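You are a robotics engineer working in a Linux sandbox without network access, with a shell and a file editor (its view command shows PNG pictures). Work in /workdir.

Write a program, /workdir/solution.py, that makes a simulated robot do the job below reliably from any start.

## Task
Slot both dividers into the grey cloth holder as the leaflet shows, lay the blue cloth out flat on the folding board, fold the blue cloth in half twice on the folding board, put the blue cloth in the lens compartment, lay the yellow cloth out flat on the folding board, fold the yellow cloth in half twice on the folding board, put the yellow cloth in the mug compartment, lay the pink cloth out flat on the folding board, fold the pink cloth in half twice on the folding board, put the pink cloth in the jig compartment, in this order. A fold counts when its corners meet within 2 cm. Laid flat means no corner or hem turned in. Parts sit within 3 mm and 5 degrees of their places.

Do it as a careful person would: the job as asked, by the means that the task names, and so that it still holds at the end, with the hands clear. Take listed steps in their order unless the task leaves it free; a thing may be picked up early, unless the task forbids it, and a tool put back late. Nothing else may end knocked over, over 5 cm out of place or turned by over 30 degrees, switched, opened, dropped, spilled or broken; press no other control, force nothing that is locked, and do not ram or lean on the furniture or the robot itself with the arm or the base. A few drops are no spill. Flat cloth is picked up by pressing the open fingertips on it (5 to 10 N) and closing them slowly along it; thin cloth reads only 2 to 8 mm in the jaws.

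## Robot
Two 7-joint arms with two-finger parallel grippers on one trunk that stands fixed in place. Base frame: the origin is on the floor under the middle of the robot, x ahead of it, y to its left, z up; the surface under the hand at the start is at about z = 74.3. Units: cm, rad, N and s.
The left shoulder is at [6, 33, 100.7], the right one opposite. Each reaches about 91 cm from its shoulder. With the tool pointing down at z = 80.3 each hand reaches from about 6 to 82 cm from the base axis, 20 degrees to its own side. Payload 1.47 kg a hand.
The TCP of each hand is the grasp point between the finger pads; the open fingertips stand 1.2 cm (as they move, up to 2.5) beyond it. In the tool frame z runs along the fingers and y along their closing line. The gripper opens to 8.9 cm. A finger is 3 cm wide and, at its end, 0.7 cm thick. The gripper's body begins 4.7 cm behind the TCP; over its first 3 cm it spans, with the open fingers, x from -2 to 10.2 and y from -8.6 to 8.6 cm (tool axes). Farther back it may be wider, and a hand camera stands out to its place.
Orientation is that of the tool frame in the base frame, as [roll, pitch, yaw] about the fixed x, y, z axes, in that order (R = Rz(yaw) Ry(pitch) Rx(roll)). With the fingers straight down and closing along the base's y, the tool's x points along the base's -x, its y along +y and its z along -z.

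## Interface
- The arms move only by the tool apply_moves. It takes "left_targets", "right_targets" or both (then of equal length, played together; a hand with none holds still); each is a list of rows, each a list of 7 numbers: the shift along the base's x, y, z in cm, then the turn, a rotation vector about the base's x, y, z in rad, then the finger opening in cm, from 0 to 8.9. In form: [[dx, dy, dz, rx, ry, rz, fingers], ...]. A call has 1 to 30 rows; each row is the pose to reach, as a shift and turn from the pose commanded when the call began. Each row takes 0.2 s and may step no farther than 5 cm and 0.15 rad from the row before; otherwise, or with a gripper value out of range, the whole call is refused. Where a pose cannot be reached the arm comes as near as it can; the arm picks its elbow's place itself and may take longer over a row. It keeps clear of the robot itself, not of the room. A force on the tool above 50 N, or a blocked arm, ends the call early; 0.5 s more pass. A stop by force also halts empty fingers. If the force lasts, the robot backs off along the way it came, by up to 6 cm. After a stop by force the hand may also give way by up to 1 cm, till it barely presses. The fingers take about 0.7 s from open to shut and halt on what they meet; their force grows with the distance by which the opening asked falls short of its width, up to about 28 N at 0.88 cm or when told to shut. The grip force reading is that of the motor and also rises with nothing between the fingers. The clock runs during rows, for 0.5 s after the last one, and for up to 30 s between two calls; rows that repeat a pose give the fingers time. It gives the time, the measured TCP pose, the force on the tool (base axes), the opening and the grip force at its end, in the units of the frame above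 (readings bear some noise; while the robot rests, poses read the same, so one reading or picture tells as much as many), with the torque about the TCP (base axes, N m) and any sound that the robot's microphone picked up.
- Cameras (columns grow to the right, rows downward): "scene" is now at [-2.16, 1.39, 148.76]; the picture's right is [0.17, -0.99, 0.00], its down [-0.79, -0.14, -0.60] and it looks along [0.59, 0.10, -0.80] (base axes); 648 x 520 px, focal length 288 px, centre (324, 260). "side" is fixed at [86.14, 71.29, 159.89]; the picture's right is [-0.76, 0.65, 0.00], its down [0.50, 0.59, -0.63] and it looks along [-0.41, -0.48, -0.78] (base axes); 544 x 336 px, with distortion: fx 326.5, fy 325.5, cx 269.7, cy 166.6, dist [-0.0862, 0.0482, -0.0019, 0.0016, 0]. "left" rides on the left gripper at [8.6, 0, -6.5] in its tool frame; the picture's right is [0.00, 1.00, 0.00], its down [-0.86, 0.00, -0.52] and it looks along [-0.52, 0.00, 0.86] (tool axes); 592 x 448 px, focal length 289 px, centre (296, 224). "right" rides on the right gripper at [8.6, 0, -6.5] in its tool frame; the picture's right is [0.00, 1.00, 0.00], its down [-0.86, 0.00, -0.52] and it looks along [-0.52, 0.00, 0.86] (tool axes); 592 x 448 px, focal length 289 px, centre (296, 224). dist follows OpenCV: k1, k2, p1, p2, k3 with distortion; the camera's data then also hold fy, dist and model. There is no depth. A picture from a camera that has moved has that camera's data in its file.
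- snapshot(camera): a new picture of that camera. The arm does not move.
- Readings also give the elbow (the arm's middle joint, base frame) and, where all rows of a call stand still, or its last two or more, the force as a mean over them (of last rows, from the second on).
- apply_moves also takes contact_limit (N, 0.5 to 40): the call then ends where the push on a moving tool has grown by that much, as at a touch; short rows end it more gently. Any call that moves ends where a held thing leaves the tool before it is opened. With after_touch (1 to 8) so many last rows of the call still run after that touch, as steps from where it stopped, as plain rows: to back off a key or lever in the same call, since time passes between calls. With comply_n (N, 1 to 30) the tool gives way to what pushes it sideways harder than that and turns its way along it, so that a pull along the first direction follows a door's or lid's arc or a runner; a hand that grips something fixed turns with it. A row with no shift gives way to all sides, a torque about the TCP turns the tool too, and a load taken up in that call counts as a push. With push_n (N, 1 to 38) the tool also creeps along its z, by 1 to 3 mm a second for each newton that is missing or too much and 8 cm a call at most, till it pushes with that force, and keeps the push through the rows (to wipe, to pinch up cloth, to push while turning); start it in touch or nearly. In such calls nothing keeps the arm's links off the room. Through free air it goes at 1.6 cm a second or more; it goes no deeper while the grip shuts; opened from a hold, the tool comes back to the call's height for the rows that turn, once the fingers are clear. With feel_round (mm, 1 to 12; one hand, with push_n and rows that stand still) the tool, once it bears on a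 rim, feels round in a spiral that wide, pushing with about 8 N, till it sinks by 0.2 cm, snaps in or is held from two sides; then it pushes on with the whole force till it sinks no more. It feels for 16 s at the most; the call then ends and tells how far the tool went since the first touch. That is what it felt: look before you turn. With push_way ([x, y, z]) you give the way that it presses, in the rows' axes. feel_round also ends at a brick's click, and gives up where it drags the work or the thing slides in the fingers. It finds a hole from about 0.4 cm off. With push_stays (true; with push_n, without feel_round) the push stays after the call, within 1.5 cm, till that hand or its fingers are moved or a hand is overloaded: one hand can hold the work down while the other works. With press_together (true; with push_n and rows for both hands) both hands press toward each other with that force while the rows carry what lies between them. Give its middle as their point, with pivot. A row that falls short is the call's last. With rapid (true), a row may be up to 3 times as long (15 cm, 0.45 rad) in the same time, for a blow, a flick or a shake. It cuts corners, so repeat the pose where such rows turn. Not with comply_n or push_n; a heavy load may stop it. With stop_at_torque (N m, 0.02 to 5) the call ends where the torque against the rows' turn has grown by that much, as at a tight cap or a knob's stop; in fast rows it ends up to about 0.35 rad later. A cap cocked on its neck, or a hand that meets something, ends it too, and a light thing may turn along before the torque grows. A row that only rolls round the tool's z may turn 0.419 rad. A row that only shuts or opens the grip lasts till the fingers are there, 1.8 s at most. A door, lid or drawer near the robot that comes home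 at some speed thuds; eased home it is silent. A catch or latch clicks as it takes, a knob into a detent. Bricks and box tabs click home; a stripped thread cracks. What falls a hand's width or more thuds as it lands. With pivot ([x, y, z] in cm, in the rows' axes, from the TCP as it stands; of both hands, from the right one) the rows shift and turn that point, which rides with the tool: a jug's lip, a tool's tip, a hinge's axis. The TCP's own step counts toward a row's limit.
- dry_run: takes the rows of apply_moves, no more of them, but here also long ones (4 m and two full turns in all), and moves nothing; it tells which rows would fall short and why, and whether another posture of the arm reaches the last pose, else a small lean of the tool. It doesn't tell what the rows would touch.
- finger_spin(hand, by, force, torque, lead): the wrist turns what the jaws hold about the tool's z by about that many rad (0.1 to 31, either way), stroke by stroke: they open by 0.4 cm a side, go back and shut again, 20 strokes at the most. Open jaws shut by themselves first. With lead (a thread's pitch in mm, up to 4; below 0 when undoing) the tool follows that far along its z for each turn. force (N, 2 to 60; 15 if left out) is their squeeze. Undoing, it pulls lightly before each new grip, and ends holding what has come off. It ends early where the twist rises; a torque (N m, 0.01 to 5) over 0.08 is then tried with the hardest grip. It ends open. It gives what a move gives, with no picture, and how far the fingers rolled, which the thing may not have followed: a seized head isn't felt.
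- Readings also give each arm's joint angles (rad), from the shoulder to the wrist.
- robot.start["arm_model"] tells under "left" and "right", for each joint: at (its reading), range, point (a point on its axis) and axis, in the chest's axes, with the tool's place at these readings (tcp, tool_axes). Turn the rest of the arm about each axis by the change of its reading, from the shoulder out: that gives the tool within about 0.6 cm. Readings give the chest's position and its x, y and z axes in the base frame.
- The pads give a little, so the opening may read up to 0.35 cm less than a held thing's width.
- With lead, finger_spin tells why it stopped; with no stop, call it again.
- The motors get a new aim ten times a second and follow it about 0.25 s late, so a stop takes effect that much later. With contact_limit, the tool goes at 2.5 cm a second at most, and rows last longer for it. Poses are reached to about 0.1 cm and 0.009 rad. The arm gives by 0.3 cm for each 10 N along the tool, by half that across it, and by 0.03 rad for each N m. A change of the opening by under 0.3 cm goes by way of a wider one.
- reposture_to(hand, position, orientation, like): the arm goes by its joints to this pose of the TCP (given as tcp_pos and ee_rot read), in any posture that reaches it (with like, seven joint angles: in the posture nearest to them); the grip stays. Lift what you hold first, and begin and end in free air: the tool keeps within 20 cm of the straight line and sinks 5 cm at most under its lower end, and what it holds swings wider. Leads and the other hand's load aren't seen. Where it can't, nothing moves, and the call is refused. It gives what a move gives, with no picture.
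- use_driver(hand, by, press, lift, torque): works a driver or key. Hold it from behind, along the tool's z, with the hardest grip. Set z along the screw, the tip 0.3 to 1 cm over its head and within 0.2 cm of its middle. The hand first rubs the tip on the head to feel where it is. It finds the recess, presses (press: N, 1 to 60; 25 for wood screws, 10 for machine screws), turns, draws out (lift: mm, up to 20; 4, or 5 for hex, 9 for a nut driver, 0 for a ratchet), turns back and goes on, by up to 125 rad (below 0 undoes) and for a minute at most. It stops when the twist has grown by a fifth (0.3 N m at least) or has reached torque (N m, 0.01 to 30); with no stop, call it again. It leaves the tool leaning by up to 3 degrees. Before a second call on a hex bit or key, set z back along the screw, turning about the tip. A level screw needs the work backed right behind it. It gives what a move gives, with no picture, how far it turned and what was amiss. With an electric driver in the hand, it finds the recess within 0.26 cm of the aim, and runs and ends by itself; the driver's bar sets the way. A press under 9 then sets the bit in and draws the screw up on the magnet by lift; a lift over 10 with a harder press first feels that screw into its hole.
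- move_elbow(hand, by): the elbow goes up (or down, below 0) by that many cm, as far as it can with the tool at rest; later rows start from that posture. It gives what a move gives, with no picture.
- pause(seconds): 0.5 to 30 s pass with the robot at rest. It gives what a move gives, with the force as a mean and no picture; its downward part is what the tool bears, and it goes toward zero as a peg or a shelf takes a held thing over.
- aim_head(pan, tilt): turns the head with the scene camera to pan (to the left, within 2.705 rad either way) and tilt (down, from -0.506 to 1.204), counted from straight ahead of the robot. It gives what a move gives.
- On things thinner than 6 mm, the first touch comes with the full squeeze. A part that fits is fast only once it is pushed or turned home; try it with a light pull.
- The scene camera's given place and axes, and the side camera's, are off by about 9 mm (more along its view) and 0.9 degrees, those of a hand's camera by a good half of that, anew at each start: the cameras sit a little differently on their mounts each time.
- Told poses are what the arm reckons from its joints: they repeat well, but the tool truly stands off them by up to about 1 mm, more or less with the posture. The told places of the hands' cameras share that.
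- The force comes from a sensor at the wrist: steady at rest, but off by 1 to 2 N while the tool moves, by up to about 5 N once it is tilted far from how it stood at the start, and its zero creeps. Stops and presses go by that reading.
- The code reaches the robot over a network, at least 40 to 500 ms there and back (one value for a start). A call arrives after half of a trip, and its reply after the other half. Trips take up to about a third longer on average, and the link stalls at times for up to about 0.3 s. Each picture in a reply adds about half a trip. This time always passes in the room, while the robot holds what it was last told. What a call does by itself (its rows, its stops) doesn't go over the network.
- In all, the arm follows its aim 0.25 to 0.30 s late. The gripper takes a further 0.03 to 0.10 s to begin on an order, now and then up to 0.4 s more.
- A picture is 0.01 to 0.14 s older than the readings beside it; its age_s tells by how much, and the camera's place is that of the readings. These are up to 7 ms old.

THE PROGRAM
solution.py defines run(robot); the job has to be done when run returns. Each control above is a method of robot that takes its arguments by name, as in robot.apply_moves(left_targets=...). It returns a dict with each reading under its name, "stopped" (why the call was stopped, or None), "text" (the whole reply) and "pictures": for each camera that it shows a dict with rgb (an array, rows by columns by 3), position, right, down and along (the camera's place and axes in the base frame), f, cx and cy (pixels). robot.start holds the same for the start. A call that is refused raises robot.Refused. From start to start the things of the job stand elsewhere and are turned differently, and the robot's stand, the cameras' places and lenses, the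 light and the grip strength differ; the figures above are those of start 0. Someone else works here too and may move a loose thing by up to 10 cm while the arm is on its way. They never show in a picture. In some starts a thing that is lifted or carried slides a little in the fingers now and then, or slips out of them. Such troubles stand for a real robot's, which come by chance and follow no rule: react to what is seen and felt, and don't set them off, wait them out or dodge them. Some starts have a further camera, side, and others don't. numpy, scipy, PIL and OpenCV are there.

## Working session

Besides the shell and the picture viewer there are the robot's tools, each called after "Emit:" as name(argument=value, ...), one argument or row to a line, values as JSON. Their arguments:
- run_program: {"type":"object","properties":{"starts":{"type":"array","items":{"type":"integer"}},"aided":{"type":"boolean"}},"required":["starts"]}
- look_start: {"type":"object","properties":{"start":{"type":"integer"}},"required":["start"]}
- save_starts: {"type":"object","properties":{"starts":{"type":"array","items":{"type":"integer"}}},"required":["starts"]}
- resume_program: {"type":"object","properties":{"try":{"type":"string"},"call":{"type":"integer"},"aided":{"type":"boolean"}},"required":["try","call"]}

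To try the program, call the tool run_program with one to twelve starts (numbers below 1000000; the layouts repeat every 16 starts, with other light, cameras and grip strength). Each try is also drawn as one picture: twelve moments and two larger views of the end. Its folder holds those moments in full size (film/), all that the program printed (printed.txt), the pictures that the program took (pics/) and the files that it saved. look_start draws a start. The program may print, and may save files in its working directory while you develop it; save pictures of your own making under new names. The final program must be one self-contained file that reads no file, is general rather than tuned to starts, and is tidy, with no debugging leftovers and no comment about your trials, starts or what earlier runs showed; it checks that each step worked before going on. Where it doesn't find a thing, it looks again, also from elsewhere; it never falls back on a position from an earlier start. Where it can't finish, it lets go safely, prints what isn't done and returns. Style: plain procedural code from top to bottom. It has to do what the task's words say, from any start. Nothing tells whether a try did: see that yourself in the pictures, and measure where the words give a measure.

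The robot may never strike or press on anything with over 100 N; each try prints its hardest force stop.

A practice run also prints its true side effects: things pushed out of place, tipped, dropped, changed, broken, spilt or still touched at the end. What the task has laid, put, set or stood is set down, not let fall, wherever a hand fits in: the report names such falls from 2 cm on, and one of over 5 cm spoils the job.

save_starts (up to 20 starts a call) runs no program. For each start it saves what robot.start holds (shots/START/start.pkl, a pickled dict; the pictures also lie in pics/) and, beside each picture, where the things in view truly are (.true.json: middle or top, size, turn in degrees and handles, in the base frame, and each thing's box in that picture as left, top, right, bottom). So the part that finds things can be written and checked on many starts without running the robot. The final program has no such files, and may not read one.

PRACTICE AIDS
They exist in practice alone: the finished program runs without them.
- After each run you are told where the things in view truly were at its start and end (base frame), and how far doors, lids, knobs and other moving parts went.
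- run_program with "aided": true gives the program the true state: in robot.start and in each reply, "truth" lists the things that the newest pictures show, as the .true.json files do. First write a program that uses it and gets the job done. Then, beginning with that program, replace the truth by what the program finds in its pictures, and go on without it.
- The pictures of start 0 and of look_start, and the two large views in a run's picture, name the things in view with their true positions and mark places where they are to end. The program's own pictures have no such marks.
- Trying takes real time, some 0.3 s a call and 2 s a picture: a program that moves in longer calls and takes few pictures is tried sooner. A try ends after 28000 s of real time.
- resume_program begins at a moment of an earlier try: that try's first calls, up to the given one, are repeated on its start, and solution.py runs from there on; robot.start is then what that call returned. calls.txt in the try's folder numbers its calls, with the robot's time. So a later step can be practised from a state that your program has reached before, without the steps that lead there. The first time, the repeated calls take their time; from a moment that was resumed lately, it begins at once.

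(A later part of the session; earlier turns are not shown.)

```bash
cd /workdir; cmp solution.py final_060.py && echo same; wc -l solution.py; for s in 300 301 302 303 304 305 306 307 308 309 310 311; do echo "== $s"; cat runs/060_start$s/printed.txt | head -40; done
```

```text
same
1978 solution.py
== 300
== 301
== 302
Stopped, as its folds would not come out well. Not done: lay out, fold and stow the blue cloth; lay out, fold and stow the yellow cloth; lay out, fold and stow the pink cloth
== 303
== 304
== 305
== 306
== 307
== 308
== 309
Stopped, as it is not to be seen. Not done: lay out, fold and stow the yellow cloth; lay out, fold and stow the pink cloth
== 310
== 311
```

```bash
cd /workdir; cat src/50_cloth.py src/99_run.py 2>/dev/null || ls src
```

```text
# ---------------------------------------------------------------- finding and gripping cloth

V = {}  #D


def on_board(job, xy):
    """Board coordinates of a point or of points."""
    return (np.asarray(xy)[..., :2] - job["board"][:2]) @ np.column_stack(
        [heading(job["board"][3]), heading(job["board"][3] + np.pi / 2)])


def board_point(job, x, y):
    return from_frame(job["board"], [x, y, 0])[:2]


def holder_gap(job, xy):
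    """How far a point lies outside the holder."""
    return np.abs(into_frame(job["holder"], [*xy[:2], 0])[:2]).max() - HOLDER / 2


def ground(job, xy):
    """The height of the board or the table at a point."""
    return job["board"][2] if np.abs(on_board(job, xy)).max() < BOARD / 2 + 1 else job["table"]


def nearer_hand(job, xy):
    """The hand on whose side of the board a point lies; on the board, the one that reaches it better."""
    aside = on_board(job, xy)[1]
    if abs(aside) > BOARD / 2:
        return "left" if aside > 0 else "right"
    return min(HANDS, key=lambda h: abs(np.linalg.norm(xy[:2] - job["shoulder"][h][:2]) - 47))


def seen_whole(view, outline, z):
    """True if neither the picture's border nor the open fingers cut the outline."""
    pixels = project(view, np.column_stack([outline, np.full(len(outline), z)]))
    aside, low = ((pixels - [view["cx"], view["cy"]]) / view["f"]).T
    return in_picture(view, pixels, 4).all() and not np.any((low > 0.13) & (np.abs(aside) > 0.3))


def find_cloth(job, colour, place=None, height=46.0, above=0.2):
    """The cloth's outline, from a close look at where it should be, or else wherever it is."""
    z = job["board"][2] + above

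    def finder(view):
        return cloth_outline(view, colour, z)

    for _ in range(5):
        if place is None:
            park(job)
            outline = head_search(job, finder)
            if outline is None:
                outline = hand_search(job, finder, from_frame(job["board"], SEARCH_PLACES))
            if outline is None:
                break
        else:
            hand = nearer_hand(job, place)
            park(job, [OTHER[hand]])
            view = look_at(job, hand, [*place, z], height)
            outline = finder(view)
            if outline is not None and seen_whole(view, outline, z):
                others = (cloth_outline(view, other, z) for other in LABELS if other != colour)
                job["others"] = [other for other in others if other is not None]
                return outline
            height = min(height + 6, 58)
        place = None if outline is None else (outline.min(axis=0) + outline.max(axis=0)) / 2
    raise Unfinished("it is not to be seen")


def still_there(job, hand, colour, outline):
    """True if the cloth round the waiting hand lies as the outline says."""
    view = look(job, hand)
    q = job["pose"][hand]
    middle = q[:2] + heading(q[3])
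    points = level_grid(middle - 6, middle + 6, job["board"][2] + 0.4, 1)
    share, seen = resample(view, cloth_share(view, colour), points)
    seen &= project(view, points)[..., 1] < view["cy"] + 0.1 * view["f"]
    depths = np.array([depth_in(outline, point) for point in points[seen]])
    return np.sum(((share[seen] > 0.5) != (depths > 0)) & (np.abs(depths) > 1.0)) < 5


def leaning_along(job, hand, q):
    """The pose, leaning as far as the arm needs, but so that both fingertips stay at one height."""
    way = heading(q[3]) * np.sign(np.cos(q[3] - azimuth(job, hand, q)))
    leant = [changed(q, lean=q[4:6] + lean * way) for lean in np.arange(0, 0.3, 0.03)]
    return next((p for p in leant if stretch(job, hand, p) < ARM_LENGTH - 1.2), None)


def reaching(job, hand, q):
    leant = leaning_along(job, hand, q)
    return within_reach(job, hand, q) if leant is None else leant


def work_fingers(job, hand, openings, drift, force):
    """Go through these openings while pressing down; the hand shifts by the drift for each cm that they grow."""
    rows = [[*(w - job["opening"][hand]) * np.append(drift, 0), 0, 0, 0, w] for w in openings]
    send(job, {hand: rows}, push_n=force, push_way=DOWN)


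def holds_cloth(job, hands):
    return all(0.02 < job["reply"][h + "_opening"] < 2.2 for h in hands)


def hover(job, grips):
    """Bring the open hands over their grips. Two hands swerve apart on the way."""
    ways = {h: [reaching(job, h, changed(q, by=(0, 0, 10)))] for h, q in grips.items()}
    if len(ways) == 2:
        for hand, way in ways.items():
            way.insert(0, changed((job["pose"][hand] + way[0]) / 2, by=4 * outer_side(hand, job["board"][3])))
    return move(job, ways, hold=1)


def pinch(job, hand, grip, drift):
    """Press the open fingers on the cloth and shut them. True if they then hold some."""
    above = 4.5 if holder_gap(job, grip) > 2 else 8
    if not move(job, {hand: changed(reaching(job, hand, grip), by=(0, 0, above))}):
        return False
    touch_down(job, hand, grip[2] - 1.0, step=0.4)
    work_fingers(job, hand, np.clip(np.arange(grip[6] + 1, -2, -0.5), 0, grip[6]), drift, 5.5)
    return holds_cloth(job, [hand])


def holding_pose(job, hand, xy, z, yaw, lean):
    """The shut pose whose lowest point is at this height."""
    q = reaching(job, hand, pose(xy, z, yaw, lean))
    return changed(q, by=(0, 0, np.abs(tool_axes(q)[2, :2]) @ (FINGER / 2, 0.7)))


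def let_cloth_go(job, hands, opening=4.5):
    """Open the fingers just clear of what is under them and take the hands up."""
    rise(job, hands, job["board"][2] + 0.8)
    move(job, {h: changed(commanded(job, h), opening=max(opening, job["opening"][h])) for h in hands}, hold=3)
    clear_cloth(job, hands)


def clear_cloth(job, hands):
    rise(job, hands, job["board"][2] + 5, step=1.5)
    rise(job, hands, job["board"][2] + 11)


def set_down(job, poses, force):
    """Bring the fingertips down on the cloth at these poses. True if the hands got there."""
    if not (hover(job, poses) and move(job, {h: changed(q, by=(0, 0, 2.5)) for h, q in poses.items()})):
        return False
    for hand, q in poses.items():
        touch_down(job, hand, q[2] - 1.8, force, step=0.4)
    return True


def pin_down(job, hand):
    set_fingers(job, [hand], job["opening"][hand], 3, push_n=9, push_way=DOWN, push_stays=True)


def slide(job, ways):
    """Press the fingertips on the cloth at their first poses and slide it along through the others."""
    ways = {h: [reaching(job, h, q) for q in way] for h, way in ways.items()}
    park(job, [h for h in HANDS if h not in ways])
    if set_down(job, {h: way[0] for h, way in ways.items()}, 4):
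        ways = {h: [changed(q, z=job["pose"][h][2]) for q in way[:1] * 3 + way] for h, way in ways.items()}
        move(job, ways, step=1.0, turn=0.1, hold=1, push_n=6, push_way=DOWN)
    clear_cloth(job, ways)


def shove(job, point, along, goal, turn):
    """Slide and turn the cloth under one hand, with both open fingertips on the board, in line along a direction."""
    hand, limit = nearer_hand(job, goal), BOARD / 2 - 1 - 4.75 * np.abs(heading(along - job["board"][3]))
    yaw = wrapped(along + np.pi / 2, azimuth(job, hand, goal) - turn / 2, np.pi)
    first = pose(board_point(job, *np.clip(on_board(job, point), -limit, limit)), job["board"][2], yaw, opening=8.5)
    slide(job, {hand: [first, changed(swung(first, np.append(point, 0), turn * UP), by=goal - point)]})


def stroke(job, hand, yaw, pin, start, end):
    """Pin the cloth under the other hand and wipe over it lightly, then ease off so that it doesn't snap back."""
    places = {OTHER[hand]: pin, hand: start}
    if set_down(job, {h: reaching(job, h, pose(xy, ground(job, xy), yaw)) for h, xy in places.items()}, 2):
        pin_down(job, OTHER[hand])
        way = [changed(job["pose"][hand], xy=xy) for xy in (start, end, end - 0.3 * unit(end - start))]
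        move(job, {hand: way}, step=max(np.linalg.norm(end - start) / 24, 0.3), push_n=2.5, push_way=DOWN)
        mark(job, DBG["colour"], "stroked")  #D
    clear_cloth(job, HANDS)


def room_on(job, outline, direction):
    """How far one can go from the middle of the cloth while staying well on it and on the board."""
    middle = middle_of(outline)
    return next(r for r in np.arange(0, BOARD, 0.5) if depth_in(outline, middle + r * direction) < 2.5
                or np.abs(on_board(job, middle + r * direction)).max() > BOARD / 2 - 1.5)


def swivel(job, outline, turn):
    """Turn the cloth and bring it to the middle of the board, under both hands if there is room for them."""
    farthest = ((outline - middle_of(outline)) @ heading(job["board"][3] - turn)).max()
    centre, parts = board_point(job, min(CLOTH / 2 - farthest, 0), 0), int(abs(turn) / 1.9) + 1
    turn /= parts
    for _ in range(parts):
        middle = middle_of(outline)
        yaws = job["board"][3] - turn / 2 + (0.95 - abs(turn) / 2) * np.linspace(-1, 1, 7)
        yaw = max(yaws, key=lambda a: sum(room_on(job, outline, outer_side(h, a)) for h in HANDS))
        room = {h: min(room_on(job, outline, outer_side(h, yaw)), 12) for h in HANDS}
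        if sum(room.values()) < HANDS_APART + 2:
            shove(job, middle, yaw + np.pi / 2, centre, turn)
        else:
            slide(job, {h: [pose(middle + t * (centre - middle) + room[h] * outer_side(h, yaw + t * turn),
                                 job["board"][2], yaw + t * turn) for t in np.linspace(0, 1, 13)] for h in HANDS})
        outline = centre + (outline - middle) @ np.array([heading(turn), heading(turn + np.pi / 2)])


# ---------------------------------------------------------------- laying a cloth out

def grab(job, hand, outline, point):
    """Pinch a crumpled cloth just inside a corner of its outline. True if it is held."""
    around = outline[np.linalg.norm(outline - point, axis=1) < 7].mean(axis=0)
    inward = bearing(0.8 * around + 0.2 * middle_of(outline) - point)
    xy = point + 3.6 * heading(inward)
    grip = pose(xy, ground(job, xy), wrapped(inward + np.pi / 2, azimuth(job, hand, xy), np.pi), opening=4.0)
    park(job, [OTHER[hand]])
    if hover(job, {hand: grip}) and pinch(job, hand, grip, (0, 0)):
        mark(job, DBG["colour"], "pinched")  #D
        return True
    let_cloth_go(job, [hand])
    return False


def tow(job, hand, way, turn=0.0):
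    """Take the hand with the cloth along points (x, y, height) of the board, turning it. True if it got to the end."""
    yaws = job["pose"][hand][3] + turn * np.minimum(np.linspace(0, 1.5, len(way)), 1)
    poses = [reaching(job, hand, pose(p, p[2], yaw)) for p, yaw in zip(from_frame(job["board"], way), yaws)]
    return move(job, {hand: poses}, step=2.2)


def drag(job, hand, way, turn=0.0):
    """Tow the held cloth, then set the pinch down and smooth it out."""
    if tow(job, hand, way, turn):
        closing, (before, last) = outer_side(hand, job["pose"][hand][3]), from_frame(job["board"], way[-2:])[:, :2]
        touch_down(job, hand, job["table"] - 0.3)
        work_fingers(job, hand, [0.7] * 3 + list(np.arange(0.7, 5, 0.35)) + [4.5],
                     closing * np.sign(closing @ (last - before)) / 2, 5)
    let_cloth_go(job, [hand])


def landing(way):
    """The points that lift a cloth clear by one hand and lay it down on the board, moving this way."""
    return [(*x * way, z) for x, z in ((-12, HANG + 3), (-12, 19), (-3, 12), (5, 5), (10, 1.5))]


def apart_from_others(job, point):
    """How far a point is from the other cloths, including what may be hidden of them."""
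    return min((-depth_in(cv2.convexHull(o.astype(np.float32)), point) for o in job["others"]), default=99.0)


def leading_point(job, outline, towards, attempt):
    """A point of the outline by which to pull the cloth that way: a corner if there is one, away from other cloths."""
    middle = middle_of(outline)
    choice = [(c["place"], c["flaw"]) for c in corners_of(outline)] + [(point, 1.7) for point in outline[::25]]
    costs = [flaw - 2.5 * unit(point - middle) @ unit(towards) + max(9 - apart_from_others(job, point), 0) / 2
             for point, flaw in choice]
    return choice[np.argsort(costs)[attempt // 2 % 3]][0]


def fetch_cloth(job, outline, attempt):
    """Drag a cloth from the table on to the board, which also pulls it open."""
    middle = middle_of(outline)
    hand = nearer_hand(job, middle)
    side = SIDE[hand]
    point = leading_point(job, outline, heading(job["board"][3] - side * 2.0), attempt)
    if grab(job, hand, outline, point):
        x, y = on_board(job, job["pose"][hand])
        way = [(x, y - side, 1.2), (min(x, 6), min(y * side - 3, 18) * side, 1.2), (7, 10 * side, 1.2),
               (7, 4 * side, 1.2), (-1, -4 * side, 1.2), (-7.5, -10.5 * side, 1.1)]
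        drag(job, hand, way, wrapped(job["board"][3] - side * 2.36 - bearing(point - middle)))


def pull_open(job, outline, attempt):
    """Draw a corner of a bunched cloth out as far as the board allows, having made room for that."""
    middle = middle_of(outline)
    point = leading_point(job, outline, heading(2.4 * attempt), 0)
    way = on_board(job, point) - on_board(job, middle)
    end = 12 * way / np.abs(way).max()
    shift = board_point(job, *-0.45 * end) - middle
    shove(job, middle, bearing(point - middle), middle + shift, 0)
    hand = nearer_hand(job, job["board"])
    if grab(job, hand, outline + shift, point + shift):
        start = on_board(job, job["pose"][hand])
        drag(job, hand, [(*start, 2), (*(start + end) / 2, 3), (*end, 1.2)])


def wall_gap(job, xy):
    """How far a point is from the holder's walls and from the dividers that are in it."""
    local = np.abs(into_frame(job["holder"], [*xy[:2], 0])[:2])
    return max(holder_gap(job, xy), min(*local[:job["slotted"]], *HOLDER / 2 - local))


def free_spot(job, outline):
    """Where a cloth that lies in or on the holder can be pinched clear of the walls, and the hand's yaw for it."""
    middle = middle_of(outline)
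    choice = [middle + share * (point - middle) for share in (0, 0.3, 0.6) for point in outline[::40]]
    xy = max(choice, key=lambda p: min(wall_gap(job, p), 6) + min(depth_in(outline, p), 2.5))
    return xy, max(job["holder"][3] + np.array([0, np.pi / 2]),
                   key=lambda a: min(wall_gap(job, xy + 3 * outer_side(h, a)) for h in HANDS))


def lift_out(job, xy, leading):
    """Pinch a cloth in the holder and lay it on the board without turning it, moving in the leading direction."""
    hand = nearer_hand(job, xy)
    grip = pose(xy, ground(job, xy), wrapped(leading, azimuth(job, hand, xy), np.pi), opening=4.5)
    park(job, [OTHER[hand]])
    if hover(job, {hand: grip}) and pinch(job, hand, grip, (0, 0)):
        mark(job, DBG["colour"], "pinched")  #D
        start, way = on_board(job, xy), heading(leading - job["board"][3])
        drag(job, hand, [(*start - 4 * way, z) for z in (9, HANG + 3)] + landing(way))
    else:
        let_cloth_go(job, [hand])


def hook(job, hand, point, inward, rolls, thickest):
    """Pin the cloth with one finger and sweep the other in over its edge, lower with each roll of the hand.
< truncated lines 317-328 >
...(job, hand, np.arange(1, 5.7, 0.4), -heading(inward) / 2, 4)
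            break
        rise(job, [hand], grip[2] + 3)
    clear_cloth(job, [hand])
    return False


def covers(job, hand, colour, point):
    """True if the hand's camera sees the cloth at this point of the board."""
    view = look(job, hand)
    points = level_grid(point - 1, point + 1, job["board"][2], 2)
    return resample(view, cloth_share(view, colour), points)[0].mean() > 0.5


def point_on_side(outline, side, share):
    a, b = edge_towards(quadrangle(outline), side)[:2]
    return outline[np.linalg.norm(outline - (a + share * (b - a)), axis=1).argmin()]


def peel(job, colour, side, layers=1, share=0.5):
    """Open a fold: make room, hook the upper layers at a share of one side and turn them back across the cloth.

    If the lowest layer comes up, the cloth is lifted on till it falls open."""
    outline = find_cloth(job, colour, job["board"][:2])
    mark(job, colour, "peel")  #D
    middle, way = middle_of(outline), heading(side - job["board"][3])
    end = -12.5 * way
    shift = (board_point(job, *-end) - point_on_side(outline, side, share)) @ heading(side)
    shove(job, middle, side + np.pi / 2, board_point(job, *(on_board(job, middle) @ way + shift) * way), 0)
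    hand = nearer_hand(job, job["board"])
    for aside, first, leeway in ((0, 2 * layers - 1, 0), (0.17, 0, 0.05), (-0.17, 0, 0.2)):
        point = point_on_side(find_cloth(job, colour, job["board"][:2]), side, share + aside)
        if hook(job, hand, point, side + np.pi, HOOK_ROLLS[first:], 0.3 * layers + leeway):
            start = on_board(job, job["pose"][hand])
            height = np.linalg.norm(end - start) / 3
            arc = [(*start + t * (end - start), z) for t, z in ((0.02, 2), (0.3, height), (0.6, height), (1, 1.3))]
            tow(job, hand, arc[:2])
            mark(job, colour, "stays" if covers(job, hand, colour, point - 2.5 * heading(side)) else "came")  #D
            drag(job, hand, arc[2:] if covers(job, hand, colour, point - 2.5 * heading(side)) else landing(way))
            return


def hem_grips(job, ends):
    """Both hands' grips at the ends of a hem, and how far apart they are once shut.

    The fingers close along the hem, or aslant as far as it takes to keep the hands apart."""
    span, inward = np.linalg.norm(ends[1] - ends[0]), bearing(ends[1] - ends[0]) + np.pi / 2
    along = np.clip((span - HANDS_APART) / 2, INSET, BITE)
    across = np.sqrt(BITE ** 2 + INSET ** 2 - along ** 2)
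    slant = np.pi / 2 * (BITE - along) / (BITE - INSET)
    grips = {}
    for hand, corner in zip(("right", "left"), ends):
        yaw = wrapped(inward + np.pi, job["board"][3]) + SIDE[hand] * slant
        xy = corner + across * heading(inward) + along * heading(inward + SIDE[hand] * np.pi / 2)
        grips[hand] = pose(xy + 2 * outer_side(hand, yaw), ground(job, xy), yaw, opening=4.0)
    return grips, span - 2 * along


def outer_side(hand, yaw):
    """The direction from the inner finger to the outer one, of a hand that holds a hem."""
    return heading(yaw + SIDE[hand] * np.pi / 2)


def take_hem(job, colour, outline, grips):
    """Pinch the cloth with each hand, the inner finger staying put, and raise it a little. True if both hold it."""
    if not (hover(job, grips) and all(still_there(job, h, colour, outline) for h in HANDS)):
        return False
    for hand, grip in grips.items():
        for _ in range(2):
            if pinch(job, hand, grip, outer_side(hand, grip[3]) / 2):
                break
            rise(job, [hand], grip[2] + 5.5)
    if holds_cloth(job, HANDS):
        mark(job, colour, "pinched")  #D
        back = -heading(np.mean([job["pose"][h][3] for h in HANDS]))
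        move(job, {h: changed(job["pose"][h], by=(*2 * back, 4)) for h in HANDS}, step=1.5)
        if holds_cloth(job, HANDS):
            return True
        move(job, {h: changed(job["pose"][h], by=-2 * back, z=grips[h][2] + 1) for h in HANDS}, step=1.5)
    let_cloth_go(job, HANDS)
    return False


def draw_out(job, apart, course, lean=0.0):
    """Lift the hem that the hands hold, set it square across the board and take it along a course of (x, height)."""
    outward = np.mean([job["pose"][h][3] for h in HANDS])
    rising = min(job["pose"][h][2] for h in HANDS) < job["board"][2] + 10
    ways = {}
    for hand in HANDS:
        q = job["pose"][hand]
        points = from_frame(job["board"], [(x, SIDE[hand] * apart / 2, z) for x, z in course])
        way = [changed(q, by=-4 * heading(outward), z=job["board"][2] + 12)] if rising else []
        way += [pose(p, p[2], q[3] + job["board"][3] - outward, lean * heading(job["board"][3])) for p in points]
        ways[hand] = [reaching(job, hand, p) for p in way]
    if not move(job, ways, step=2.2):
        move(job, {h: ways[h][-1:] for h in HANDS}, step=2.2)


def shake(job):
    """Swing the cloth that hangs from both hands to and fro, so that its creases fall open."""
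    rows = [[*x * heading(job["board"][3]), 0, 0, 0, 0, 0] for x in (3, 6, 0, -6, 0, 6, 0, -6, 0, 4, 0, -2, 0, 0, 0, 0)]
    mark(job, DBG["colour"], "hang")  #D
    send(job, {h: rows for h in HANDS}, rapid=True)
    mark(job, DBG["colour"], "shaken")  #D


def pull_pleat(job, hand, first):
    """Open the fingers on the cloth, the inner one staying put, and ease off so that it doesn't snap back."""
    openings = [first] * 3 + list(np.arange(first, 4.65, 0.35)) + [4.6, 4.2]
    work_fingers(job, hand, openings, outer_side(hand, job["pose"][hand][3]) / 2, 3)


def steer_hem(job, middle, yaw, apart, course):
    """Take the held hem near its place, by stages of (slack, distance before the place, height, step)."""
    for slack, back, height, step in course:
        places = {h: middle + (apart - slack) / 2 * outer_side(h, yaw) - back * heading(yaw) for h in HANDS}
        yaws = {h: job["pose"][h][3] + yaw - np.mean([job["pose"][g][3] for g in HANDS]) for h in HANDS}
        move(job, {h: holding_pose(job, h, places[h], job["board"][2] + height, yaws[h], -0.03 * outer_side(h, yaws[h]))
                   for h in HANDS}, step=step)
        mark(job, DBG["colour"], "steer %.1f %.1f" % (slack, back))  #D


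def lay_hem(job, middle, yaw, apart, height, pulls):
    """Set the pinches down, their flaps trailing outward. In turn one hand pins the cloth and one flattens it."""
    steer_hem(job, middle, yaw, apart,
              [(0, 0.3, height + 1.4, 0.9), (1.6, 0, height + 0.5, 0.4), (0, 0, height + 0.35, 0.4)])
    mark(job, DBG["colour"], "held")  #D
    for hand in HANDS:
        touch_down(job, hand, job["table"] - 0.3)
    for first, hand in zip((0.7, 0.7, 2.4, 2.4), pulls):
        pin_down(job, OTHER[hand])
        if job["opening"][hand] > first:
            lifted = changed(job["pose"][hand], by=(0, 0, 1.6))
            closer = changed(lifted, by=(first - lifted[6]) / 2 * outer_side(hand, lifted[3]), opening=first)
            move(job, {hand: [lifted, lifted, closer, closer, changed(closer, by=(0, 0, -1.3))]}, step=0.8)
            touch_down(job, hand, job["table"] - 0.3, force=2)
        pull_pleat(job, hand, first)
        mark(job, DBG["colour"], "pull %s %d" % (hand, first))  #D
    mark(job, DBG["colour"], "open")  #D
    clear_cloth(job, HANDS)


def tauten(job, apart, spare):
    """Hold the cloth up and draw the hands apart by the spare length, or till its hem is taut. Their distance then."""
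    pulls = []
    for width in np.linspace(apart, apart + spare, round(spare / 0.7) + 1):
        draw_out(job, width, [(-8, HANG + 5)])
        pulls.append(sum(-outer_side(h, job["board"][3]) @ job["reply"][h + "_wrist_force"][:2] for h in HANDS))
        if pulls[-1] > min(pulls) + 3:
            draw_out(job, apart, [(-8, HANG + 5)])
            break
        apart = width
    V["pulls"] = rnd(pulls); V["spare"] = rnd(spare); mark(job, DBG["colour"], "taut")  #D
    return apart


def spread(job, apart, spare):
    """Shake the held cloth out, wipe its lower end up over the table's edge and draw it out flat over the board."""
    front, end = job["front"], CLOTH / 2 - 3
    room = min(np.linalg.norm(board_point(job, front, 0) - job["shoulder"][h][:2]) - 12.5 for h in HANDS)
    behind, apart = front - np.clip(room, 0, 5), tauten(job, apart, spare)
    shake(job)
    draw_out(job, apart, [(behind, HANG + 4), (behind, HANG), (behind + 2, HANG - 8)], -0.2)
    draw_out(job, apart, [(front + 7, HANG - 8), (front + 13, HANG - 6), (end - 5, 6), (end - 1.5, 2.5)])
    lay_hem(job, board_point(job, end, 0), job["board"][3], apart, 0, HANDS * 2)


def turn_out(job, tip, outward):
    """Pin the cloth with one finger behind a corner that is turned in, and stroke that corner out with the other."""
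    hand, xy = nearer_hand(job, tip - 3.8 * outward), tip - 3.8 * outward
    yaw = wrapped(bearing(outward) + np.pi / 2, azimuth(job, hand, xy), np.pi)
    park(job, [OTHER[hand]])
    if set_down(job, {hand: reaching(job, hand, pose(xy, ground(job, xy), yaw, 0.12 * outward))}, 3):
        openings = np.arange(0.3, 6.5, 0.3)
        way = [changed(job["pose"][hand], opening=w,
                       by=(*w / 2 * outward, roll * w / 2 - drawn_back(w), 0, *(roll - 0.12) * outward))
               for w, roll in zip(openings, 0.12 * np.clip(5.2 - openings, 0, 1))]
        mark(job, DBG["colour"], "ear down")  #D
        move(job, {hand: way}, hold=2, push_n=4, push_way=DOWN)
        mark(job, DBG["colour"], "ear out")  #D
    clear_cloth(job, [hand])


def turn_to_far_side(job, edge):
    """The turn of the cloth that would make this edge its far one."""
    return wrapped(job["board"][3] + np.pi / 2 - bearing(edge["ends"][1] - edge["ends"][0]))


def in_both_hands_reach(job, edge):
    corners = on_board(job, edge["ends"])
    return (abs(turn_to_far_side(job, edge)) < 0.75 and np.abs(corners[:, 0]).max() < BOARD / 2 + 1
            and min(apart_from_others(job, corner) for corner in edge["ends"]) > 2
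            and min(holder_gap(job, corner) for corner in edge["ends"]) > 3)


def best_edge(job, outline, favour, whim):
    """The edge by which to spread the cloth, or None. One within reach is favoured; so is one along the whim."""
    return min(edges_of(outline), default=None,
               key=lambda edge: edge["flaw"] + 0.05 * abs(turn_to_far_side(job, edge))
               - favour * in_both_hands_reach(job, edge) - whim @ unit(edge["ends"][1] - edge["ends"][0]))


def lay_out(job, colour, folded):
    """Work on the cloth, which may have been folded, till it lies flat and square on the board. Its outline then."""
    spreads = turns = strokes_left = near_misses = stalls = widest = 0
    for attempt in itertools.takewhile(lambda _: job["reply"]["time"] < PATIENCE, itertools.count()):
        outline = find_cloth(job, colour, job["board"][:2] if folded or attempt else None)
        middle, area = middle_of(outline), area_of(outline) / CLOTH ** 2
        flat = lies_flat(outline, np.clip(near_misses / 6 - 0.3, 0, 1))
        near_misses += lies_flat(outline, 1)
        tips, diagonals, widths = tips_of(outline)
        if abs(area - widest) > (0.04 if area > widest else 0.2):
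            widest, stalls = area, 0
        favour = 3 if flat or turns else 0.2 if not spreads else -1 if area > 0.85 else -3
        edge = best_edge(job, outline, favour, 0.3 * np.clip(stalls - (area > 0.8), 0, 4) * heading(2.4 * attempt))
        if holder_gap(job, middle) <= 2:
            mark(job, colour, "unfold")  #D
            lift_out(job, *free_spot(job, outline))
        elif np.abs(on_board(job, middle)).max() > BOARD / 2:
            mark(job, colour, "fetch")  #D
            fetch_cloth(job, outline, attempt)
        elif area > 0.88 and max(widths) > 2.9 and strokes_left:
            V["widths"] = rnd(widths); mark(job, colour, "wipe")  #D
            turn_out(job, tips[np.argmax(widths)], diagonals[np.argmax(widths)])
            strokes_left -= 1
        elif area < 0.55 and (stalls % 6 == 5
                              or folded and not stalls and fills(outline, (CLOTH, CLOTH / 2 - 0.5), 2.6)):
            peel(job, colour, job["board"][3] + stalls // 6 * np.pi / 2)
            spreads, stalls, turns = 0, stalls + 1, 0
        elif edge is None or turns > 2 or area < 0.8 and stalls % 6 in (3, 5):
            mark(job, colour, "pull")  #D
            pull_open(job, outline, attempt)
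            spreads, stalls, turns = 0, stalls + 1, 0
        elif not in_both_hands_reach(job, edge) or flat and np.abs(on_board(job, outline)).max() > BOARD / 2:
            mark(job, colour, "turn%.1f" % turn_to_far_side(job, edge))  #D
            swivel(job, outline, turn_to_far_side(job, edge))
            spreads, turns = 0, turns + 1
        elif flat:
            mark(job, colour, "end")  #D
            return outline
        else:
            mark(job, colour, "spread")  #D
            grips, apart = hem_grips(job, edge["ends"])
            if take_hem(job, colour, outline, grips):
                spread(job, apart - 0.4, max(CLOTH - edge["span"], 0))
            spreads, stalls, turns, strokes_left = spreads + 1, stalls + 1, 0, 2
    raise Unfinished("it would not lie flat in good time")


# ---------------------------------------------------------------- the job

def put_away(job, colour):
    """Lay a cloth out, fold it twice and stow it. After a step that did not come out well, begin it anew."""
    for attempt in range(10):
        DBG["round"] = attempt; variants(job, colour, attempt); stage("L", colour)  #D
        outline = lay_out(job, colour, attempt > 0)
        stage("F1", colour)  #D
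        side = fold_once(job, colour, outline, attempt)
        stage("F2", colour)  #D
        outline = None if side is None else fold_again(job, colour, side, attempt)
        stage("S", colour)  #D
        if outline is not None and stow(job, colour, outline, side, attempt):
            return
    raise Unfinished("its folds would not come out well")


def let_all_go(job):
    """Set down whatever a hand still holds, open the fingers and take the hands up."""
    for hand in HANDS:
        if job["opening"][hand] == 0 and job["reply"][hand + "_opening"] > 0.02:
            touch_down(job, hand, WORK_LEVEL + 1.5, step=0.5)
        set_fingers(job, [hand], min(job["reply"][hand + "_opening"] + 2, WIDE), 3)
        rise(job, [hand], WORK_LEVEL + 20, step=2)


def run(robot):
    job = connect(robot)
    steps = [(f"slot the {colour} divider", slot_divider, colour) for colour in SLOTS]
    steps += [(f"lay out, fold and stow the {colour} cloth", put_away, colour) for colour in LABELS]
    try:
        survey(job)
        while steps:
            _, step, colour = steps[0]
            step(job, colour)
            steps.pop(0)
        park(job)
    except (Unfinished, robot.Refused) as trouble:
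        log("@FAIL", trouble)  #D
        let_all_go(job)
        print(f"Stopped, as {trouble}. Not done: " + "; ".join(text for text, _, _ in steps))
```

```bash
cd /workdir; cat src/60_fold.py
```

```text
# ---------------------------------------------------------------- folding and stowing

def corner_in_view(job, hand, colour, guess, outward):
    """The tip of the corner that points that way near a place, or else the middle of the board."""
    view = look(job, hand)
    points = level_grid(guess - 7, guess + 7, job["board"][2] + 0.4, 10)
    covered = cv2.medianBlur(resample(view, cloth_share(view, colour), points)[0], 3) > 0.5
    found = points[covered, :2]
    return found[(found @ heading(outward)).argmax()] if len(found) else job["board"][:2]


def lower_hem(job, colour, leeway):
    """The middle and yaw of the hem ahead of the hands, and the hand at its flatter end. None if curled or askew."""
    forward = job["board"][3]
    ends = {h: corner_in_view(job, h, colour, board_point(job, 7, SIDE[h] * CLOTH / 2), forward + SIDE[h] * np.pi / 4)
            for h in HANDS}
    V.update(seen_left=rnd(ends["left"] - job["board"][:2]), seen_right=rnd(ends["right"] - job["board"][:2])); mark(job, colour, "servo" if job["pose"]["left"][2] > 79 else "servo2")  #D
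    hem = ends["left"] - ends["right"]
    slack, askew = max(CLOTH - 0.5 - np.linalg.norm(hem), 0), wrapped(bearing(hem) - np.pi / 2 - forward)
    if slack > 1.4 + leeway or abs(askew) > 0.11 + 0.03 * leeway:
        return None
    neat = "left" if askew < 0 else "right"
    middle = (ends["left"] + ends["right"]) / 2 - min(slack / 2, 13 * abs(askew)) * outer_side(neat, forward)
    return middle, forward + 1.35 * askew + 0.01 - 0.015 * SIDE[neat], neat


def corners_at(job, colour, outline, direction):
    """The layers' corners, from a close look at the folded cloth's corner that points this way."""
    corner = max(quadrangle(outline), key=lambda point: point @ heading(direction))
    place = np.append(corner, job["board"][2] + 0.7)
    tag, DBG["tag"] = DBG["tag"], "c %s %s %.3f %.3f %.3f" % (DBG["stage"], colour, *corner, direction)  #D
    found = layer_corners(look_at(job, nearer_hand(job, middle_of(outline)), place, 19), colour, place, direction)
    DBG["tag"] = tag; V["gap"] = rnd(gap_between(found)); V["tips"] = rnd([p - job["board"][:2] for p in found]); mark(job, colour, "gap")  #D
    return found


def allowed_gap(attempt):
    """How far apart the corners of a fold may be seen to lie. The first attempts are held to more than is asked."""
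    return min(1.65 + 0.05 * attempt, 1.9)


def match_corners(job, colour, middle, yaw, neat):
    """Stroke the strip's top corners out to where they belong on the lower ones. True if they then meet.

    They may hardly fall short of the lower hem, since the next fold hides them."""
    outward = {h: outer_side(h, yaw) for h in HANDS}
    for strokes_left in (3, 2, 1, 0):
        places = {h: np.append(middle + (CLOTH / 2 - 1) * outward[h], job["board"][2] + 0.4) for h in HANDS}
        stacks = {h: layer_corners(look(job, h), colour, places[h], yaw + SIDE[h] * np.pi / 4) for h in HANDS}
        V["stacks"] = [rnd([p - job["board"][:2] for p in stacks[h]]) for h in HANDS]; V["neat"] = neat; mark(job, colour, "match")  #D
        if not all(stacks.values()):
            return False
        short = {h: max((stacks[h] - stacks[h][0]) @ outward[h]) - CREEP * (h == neat) for h in HANDS}
        hand = max(HANDS, key=short.get)
        if short[hand] < (0.55 if strokes_left > 1 else 1.0) or not strokes_left:
            break
        start = stacks[hand][0] - 0.9 * outward[hand] - INSET * heading(yaw)
        stroke(job, hand, yaw, start - 19 * outward[hand], start, start + (short[hand] + 0.3) * outward[hand])
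    return all(gap_between(found) < 1.9 and np.ptp(np.dot(found, heading(yaw))) < 1.4
               and max((found - found[0]) @ heading(yaw)) < (0.65 if h == neat else 1.25)
               for h, found in stacks.items())


def fold_once(job, colour, outline, attempt):
    """Lift the flat cloth by its far corners, lay its lower half down and bring those corners back on to its end.

    Gives the side of the strip's neater end, 1 for left and -1 for right, or None if the fold did not come out well."""
    forward = job["board"][3]
    grips, apart = hem_grips(job, edge_towards(quadrangle(outline), forward)[:2])
    apart += 0.3 * (CLOTH - 2 * BITE - apart)
    if not take_hem(job, colour, outline, grips):
        return None
    draw_out(job, apart, [(4, HANG + 4), (15, HANG + 4), (15, HANG - 1), (7, HANG - 5.5),
                          (-8, 7), (-5, 10.5), (-2, 10), (1, 6)])
    hem = lower_hem(job, colour, min(attempt / 2, 1))
    if hem is None or not holds_cloth(job, HANDS):
        spread(job, apart, 0)
        turn = np.pi / (1 + attempt % 2)        # brings a curling corner round to the hands
        swivel(job, find_cloth(job, colour, job["board"][:2]), turn)
        return None
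    steer_hem(job, *hem[:2], apart, [(0, INSET + 1.5, 2.8, 1.5), (0, INSET + 0.3, 1.7, 0.7)])
    middle, yaw, neat = lower_hem(job, colour, 1) or hem
    place = middle - (INSET - 0.4) * heading(yaw) - 0.1 * outer_side(neat, yaw)
    lay_hem(job, place, yaw, apart, 0.35, [OTHER[neat], neat])
    met = match_corners(job, colour, middle, yaw, neat)
    mark(job, colour, "end")  #D
    if met:
        return SIDE[neat]
    stage("U", colour)  #D
    peel(job, colour, forward)
    return None


def unfold(job, colour, hems, side):
    """Open a cloth on the board that was folded twice, from this side, and has its four hems in a direction."""
    stage("U", colour)  #D
    forward, outline = job["board"][3], find_cloth(job, colour, job["board"][:2])
    if np.abs(on_board(job, middle_of(outline))).max() < BOARD / 2:
        a, b = edge_towards(quadrangle(outline), hems)[:2]
        shove(job, middle_of(outline), bearing(b - a), job["board"][:2], wrapped(forward + np.pi / 2 - bearing(b - a)))
        if area_of(outline) < 0.36 * CLOTH ** 2:
            peel(job, colour, forward - side * np.pi / 2, 2, 0.5 + 0.15 * side)
        peel(job, colour, forward)


def rolled(hold, xy, z, roll, opening=0.0):
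    """The pose with the lower fingertip at a place and the fingers pointing forward by the roll.

    A hold tells which way is forward, to which side the camera stands out and how far the wrist leans to the left."""
    forward, side, pitch = hold
    turn = Rotation.from_euler("xyz", [-pitch, -roll, forward]).as_matrix()
    middle = np.append(xy, z) + turn @ [np.sign(roll) * opening / 2, 0, -drawn_back(opening)]
    return pose_of(middle, turn @ tool_axes(pose(xy, z, side * np.pi / 2)), forward + side * np.pi / 2, opening)


def scoop(job, hand, point, hold, depth, thickness):
    """Grip the cloth flat where it hangs over the table's edge: one finger lifts it from below, the other shuts on it.

    True if what the fingers then hold is within a range of thickness."""
    corner = FINGER / 2 * np.sin(hold[2])
    under = min(job["front"] - on_board(job, point)[0] - 0.3 - corner * np.sin(SCOOP_ROLL), 0.75 * depth)
    room, tight = np.clip(point[0] - PLATFORM - 3, 0, 1), max(PLATFORM + 2.9 - point[0], 0)
    way_in = [(7, 6), (tight - 0.4, 3), (tight - 0.9, 1.2)]
    way_under = [(tight - 0.45, -0.3), (tight + 0.55 - room, -2.1 - 0.7 * room), (under - 0.05, -2.2 - 1.2 * room)]
    way_up = [(under, 0.6), (depth - 0.4, 0.9)]

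    def take(course, opening=7.9 + 0.9 * room, **options):
        way = [rolled(hold, point + x * heading(hold[0]), job["table"] + corner + z,
                      SCOOP_ROLL - 0.11 * (1 - room) * (z < 0), opening) for x, z in course]
        return move(job, {hand: way}, **options)

    park(job, [OTHER[hand]])
    if take(way_in[:2]):
        under_cloth = take(way_in[2:] + way_under, step=0.5, contact_limit=8) or job["pose"][hand][2] < job["table"] + 1
        for _ in range(3 * (under_cloth and take(way_up, step=0.5, contact_limit=8))):
            take([(depth, 1.0)], 0, step=0.4, hold=3)
            mark(job, DBG["colour"], "pinched")  #D
            if job["reply"][hand + "_opening"] < thickness[0]:
                break
            if job["reply"][hand + "_opening"] < thickness[1]:
                return True
            take([(depth - 0.2, 1.4)], 2.4, step=0.3, hold=2)       # a hem that stands on edge props the fingers apart
        take(way_up[1:] * int(under_cloth) + way_in[:0:-1], step=0.5)
    take(way_in[:1])
    return False


def grip_at_edge(job, hand, colour, outline, side, aside, share, hold, layers):
    """Turn one side of the cloth to the robot, slide it out over the table's edge and grip it at a share of its length.

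    Gives its corners, with the two that droop reckoned from the far ones, and the depth of the grip, or None."""
    order = [0, 1, 2, 3] if side < 0 else [1, 0, 3, 2]
    a, b, c, d = edge_towards(quadrangle(outline), job["board"][3] + side * np.pi / 2)[order]
    lengths = np.linalg.norm([a - d, b - c], axis=1)
    lengthwise, misses = layers == 2, 0
    inside = 12.0 if lengthwise else 7.2
    for _ in range(10):
        depth = SCOOP_DEPTH + 0.1 * layers * (misses > 0)
        thickness = (0.1125 - 0.008 * misses) * layers - 0.075, 0.31 + 0.06 * layers + 0.15 * misses
        overhang = min(2.35 + 0.2 * (misses > 0), board_point(job, job["front"], aside)[0] - PLATFORM - 2.9)
        goal = board_point(job, job["front"] - overhang + inside, aside)
        outward = bearing(a + b - c - d) if lengthwise else bearing(b - a) + side * np.pi / 2
        turn = wrapped(job["board"][3] + np.pi - outward)
        point = (a + b) / 2 + ((b - a) @ heading(outward) / 2 - inside) * heading(outward)
        log("@edge", rnd(turn), rnd(goal - point), rnd(on_board(job, [a, b, c, d]), 1))  #D
        if abs(turn) > 0.04 + 0.01 * layers or np.any(np.abs(on_board(job, goal) - on_board(job, point)) > (0.27, 1.8)):
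            shove(job, point, outward + (not lengthwise) * np.pi / 2, goal, turn)
        elif V.update(fig=rnd(on_board(job, [a, b, c, d])), misses=misses) or mark(job, colour, "ready"): pass  #D
        elif scoop(job, hand, a + share * (b - a), hold, depth, thickness):
            return a, b, c, d, depth
        else:
            misses += 1
        outline = find_cloth(job, colour, goal + (lengths[0] / 2 - inside) * heading(job["board"][3]), 42, 0.2 * layers)
        mark(job, colour, "shoved")  #D
        a, b, c, d = edge_towards(quadrangle(outline), job["board"][3] + np.pi)[order]
        seen = np.linalg.norm([a - d, b - c], axis=1)
        if np.abs(seen - lengths).max() > 3.5:
            break
        whole = lengths if lengthwise else np.minimum(lengths, seen + 0.5)
        a, b = d + whole[0] * unit(a - d), c + whole[1] * unit(b - c)
    return None


def carry(job, hand, way, step, hold=0):
    """Move the hand with the cloth in it. If that is lost on the way, the hand opens and goes up."""
    move(job, {hand: way}, step=step, hold=hold)
    if holds_cloth(job, [hand]):
        return True
    let_cloth_go(job, [hand])
    return False


def slip_out(job, hand, goal, hold, z, roll, travel):
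    """Raise the upper finger and draw the lower one out from under the edge."""
    back = -np.sign(roll) * heading(hold[0])
    mark(job, DBG["colour"], "held")  #D
    move(job, {hand: rolled(hold, goal, z, roll, 2.4)}, step=0.3, hold=2)
    move(job, {hand: [rolled(hold, goal + travel * back, z + 0.3, roll * 0.7, 2.4),
                      rolled(hold, goal + (travel + 0.4) * back, z + 5, roll * 0.5, 2.4)]}, step=0.8)
    mark(job, DBG["colour"], "out")  #D


def pin_and_open(job, hand, goal, hold, floor):
    """Hold the cloth down with the upper finger and take the lower one away, so that it drags no layer along."""
    move(job, {hand: rolled(hold, goal, floor + 0.9, 0.26)}, step=0.5)
    touch_down(job, hand, floor - 0.3)
    mark(job, DBG["colour"], "held")  #D
    z, ahead = job["pose"][hand][2], heading(hold[0])
    way = [rolled(hold, goal + (0.2 - w) * ahead, z - 0.3 * w / (w + 0.7), 0.3 / (w + 0.7), w)
           for w in (0.5, 0.5, 0.5, 1.2, 1.9, 2.6)]
    move(job, {hand: way}, step=0.2, hold=2)
    mark(job, DBG["colour"], "pinned")  #D
    move(job, {hand: [changed(way[-1], by=(0, 0, 1)), changed(way[-1], by=(*-0.8 * ahead, 5))]}, step=0.8)
    mark(job, DBG["colour"], "out")  #D


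def pat(job, hand, point, outward):
    """Press a cloth's edge down with the shut fingers, from inside so that it can't turn in. How thick it is."""
    course = [(4.5, 7), (4.5, 3.4), (2.2, 2.4), (1.5, 1.5), (1.5, 0)]
    way = [holding_pose(job, hand, point - x * heading(outward), job["level"][hand] + z, job["pose"][hand][3], (0, 0))
           for x, z in course]
    move(job, {hand: way[:-1]}, step=1.5)
    touch_down(job, hand, job["board"][2], step=0.4)
    thickness = job["pose"][hand][2] - way[-1][2]
    V["pat"] = rnd(thickness); mark(job, DBG["colour"], "pat")  #D
    clear_cloth(job, [hand])
    return thickness


def compartment(job, colour):
    return from_frame(job["holder"], LABELS[colour])[:2]


def corners_meet(job, colour, outline, inward, yaw, attempt):
    """True if the stowed cloth's corners are seen to meet and just four layers are felt beside them, with this yaw.

    The two inward directions lead away from its hems and from its other open side."""
    centre = compartment(job, colour)
    found = corners_at(job, colour, outline, bearing(-inward.sum(axis=0)))
    if gap_between(found) > allowed_gap(attempt):
        return False
    corner = np.maximum(np.min((found - centre) @ inward.T, axis=0), (-7.2, -6.6))      # clear of the walls
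    move(job, {"right": holding_pose(job, "right", centre, job["board"][2] + 11, yaw, (0, 0))})
    thickness = pat(job, "right", centre + (corner + (-0.35, 0.35)) @ inward, bearing(-inward[0]))
    V["corner"] = rnd(corner); V["inward"] = rnd(inward); V["centre"] = rnd(centre - job["board"][:2]); mark(job, colour, "felt")  #D
    return abs(thickness / LAYER - 4) < 0.55 + 0.05 * attempt


def midline(job):
    """Where the robot's middle lies across the board."""
    return on_board(job, np.mean(list(job["shoulder"].values()), axis=0))[1]


def fold_again(job, colour, side, attempt):
    """Take the strip's end of this side at the table's edge and lay it on the other end. The outline then, or None."""
    forward = job["board"][3]
    ahead, across = heading(forward), heading(forward + side * np.pi / 2)
    outline = find_cloth(job, colour, job["board"][:2], 38, 0.4)
    aside = np.clip(midline(job) + 8, -8, 8)
    hold = forward, -1, np.clip((midline(job) - aside - 2) / 60, 0, 0.6)
    share, low, roll = 0.55, 1.8 + FINGER / 2 * np.sin(hold[2]), -0.4
    if not fills(outline, (CLOTH, CLOTH / 2), 3.6):
        return None
    grip = grip_at_edge(job, "left", colour, outline, side, aside, share, hold, 2)
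    if grip is None:
        return None
    a, b, c, d, depth = grip
    point = a + share * (b - a)
    start, spare = point + depth * ahead, np.linalg.norm(c - b) - CLOTH
    goal = c + (point - b) - (depth + 0.15 + spare / 2 + 1.8 * (point - b) @ ahead) * ahead
    goal += (0.1 - 0.4 * np.clip((c - b) @ across, -1, 1)) * across
    arc = [rolled(hold, start + (goal - start) * (t / 2 + (1 - np.cos(np.pi * t)) / 4),
                  job["board"][2] + low - 0.9 * (1 - t) + 8.3 * np.sin(np.pi * t), SCOOP_ROLL + t * (roll - SCOOP_ROLL))
           for t in np.linspace(0, 1, 13)[1:]]
    if not carry(job, "left", arc[:6], 1.6):
        return None
    stack = forward + side * np.pi / 4
    lowest = corner_in_view(job, "left", colour, c, stack)
    V["lowest"] = rnd(lowest - job["board"][:2]); mark(job, colour, "apex")  #D
    slid = np.clip((lowest - c) @ ahead, -1.2, 0.5) * ahead + 0.6 * np.clip((lowest - c) @ across, -0.7, 0.7) * across
    if not carry(job, "left", [changed(q, by=slid) for q in arc[6:]], 1.6):
        return None
    slip_out(job, "left", goal + slid, hold, job["board"][2] + low, roll, depth + 0.5)
    pat(job, "left", c + slid + 1.7 * unit(d - c), forward)
    outline = find_cloth(job, colour, (c + d) / 2 - CLOTH / 4 * ahead, 30, 0.8)
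    V["fig"] = rnd(on_board(job, quadrangle(outline))); mark(job, colour, "end")  #D
    if fills(outline, (CLOTH / 2 + 0.5, CLOTH / 2 + 0.5), 2.8):
        found = corners_at(job, colour, outline, stack)
        V["gap"] = rnd(gap_between(found + [c + slid])); mark(job, colour, "gap")  #D
        if found and gap_between(found + [c + slid]) < allowed_gap(attempt):
            return outline
    unfold(job, colour, forward + side * np.pi / 2, side)
    return None


def stow(job, colour, outline, side, attempt):
    """Take the folded cloth by its hems, tip it up, and tip it down again in its compartment. True if it lies there."""
    forward, centre = job["board"][3], compartment(job, colour)
    floor = job["board"][2] + HOLDER_FLOOR
    aside = min(max(midline(job) - 3, -8), midline(job) + 8) if midline(job) < 12 else midline(job) - 7
    hold, share, low, roll = (forward, 1, 0), 0.78, 1.25, 0.42
    grip = grip_at_edge(job, "right", colour, outline, side, aside, share, hold, 4)
    if grip is None:
        unfold(job, colour, forward + np.pi, side)
        return False
    a, b, _, _, depth = grip
    point, hang, angles = a + share * (b - a), CLOTH / 2 - 0.3 - depth, np.linspace(0, np.pi / 2, 6)
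    up = [rolled(hold, point + (depth + 0.9 * hang * (1 - np.cos(t))) * heading(forward),
                 floor + 1 + hang * np.sin(t), SCOOP_ROLL - 0.15 * t) for t in angles[1:]]
    cramped = np.linalg.norm(centre - job["shoulder"]["right"][:2]) < 50 or centre[0] < PLATFORM + 30
    hold = wrapped(job["holder"][3], forward, np.pi / 2) - cramped * np.pi / 2, 1, 0
    ahead, spine = heading(hold[0]), heading(hold[0] - side * np.pi / 2)
    goal = centre + (depth - 5.3) * ahead - 3.4 * spine
    down = [rolled(hold, goal + 0.9 * hang * (1 - np.cos(t)) * ahead, floor + low + (hang + 1 - low) * np.sin(t),
                   roll - 0.15 * t) for t in angles[::-1]]
    down = [within_reach(job, "right", q) for q in [changed(down[0], by=(*-3 * ahead, z)) for z in (9, 2.5)] + down]
    if not (carry(job, "right", up + [changed(up[-1], by=(0, 0, 9))], 1.6) and carry(job, "right", down[:1], 2.5, 2)
            and not mark(job, colour, "up")  #D
            and carry(job, "right", down[1:], 1.2)):
        return False
    pin_and_open(job, "right", goal, hold, floor)
    thickness = pat(job, "right", centre - 6.2 * ahead - 5.0 * spine, hold[0] + np.pi)
    yaw, outline = job["pose"]["right"][3], find_cloth(job, colour, centre, 30, 0.8)
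    V["fig"] = rnd(on_board(job, quadrangle(outline))); mark(job, colour, "end")  #D
    if (np.linalg.norm(middle_of(outline) - centre) < 2.5 and 0.2 < area_of(outline) / CLOTH ** 2 < 0.33
            and abs(thickness / LAYER - 4) < 0.8 + 0.05 * attempt
            and corners_meet(job, colour, outline, np.array([ahead, spine]), yaw, attempt)):
        return True
    stage("U", colour); mark(job, colour, "unfold")  #D
    lift_out(job, point_on_side(outline, bearing(-spine), 0.5) + 2.8 * spine, bearing(-spine))
    unfold(job, colour, bearing(-ahead), side)
    return False
```

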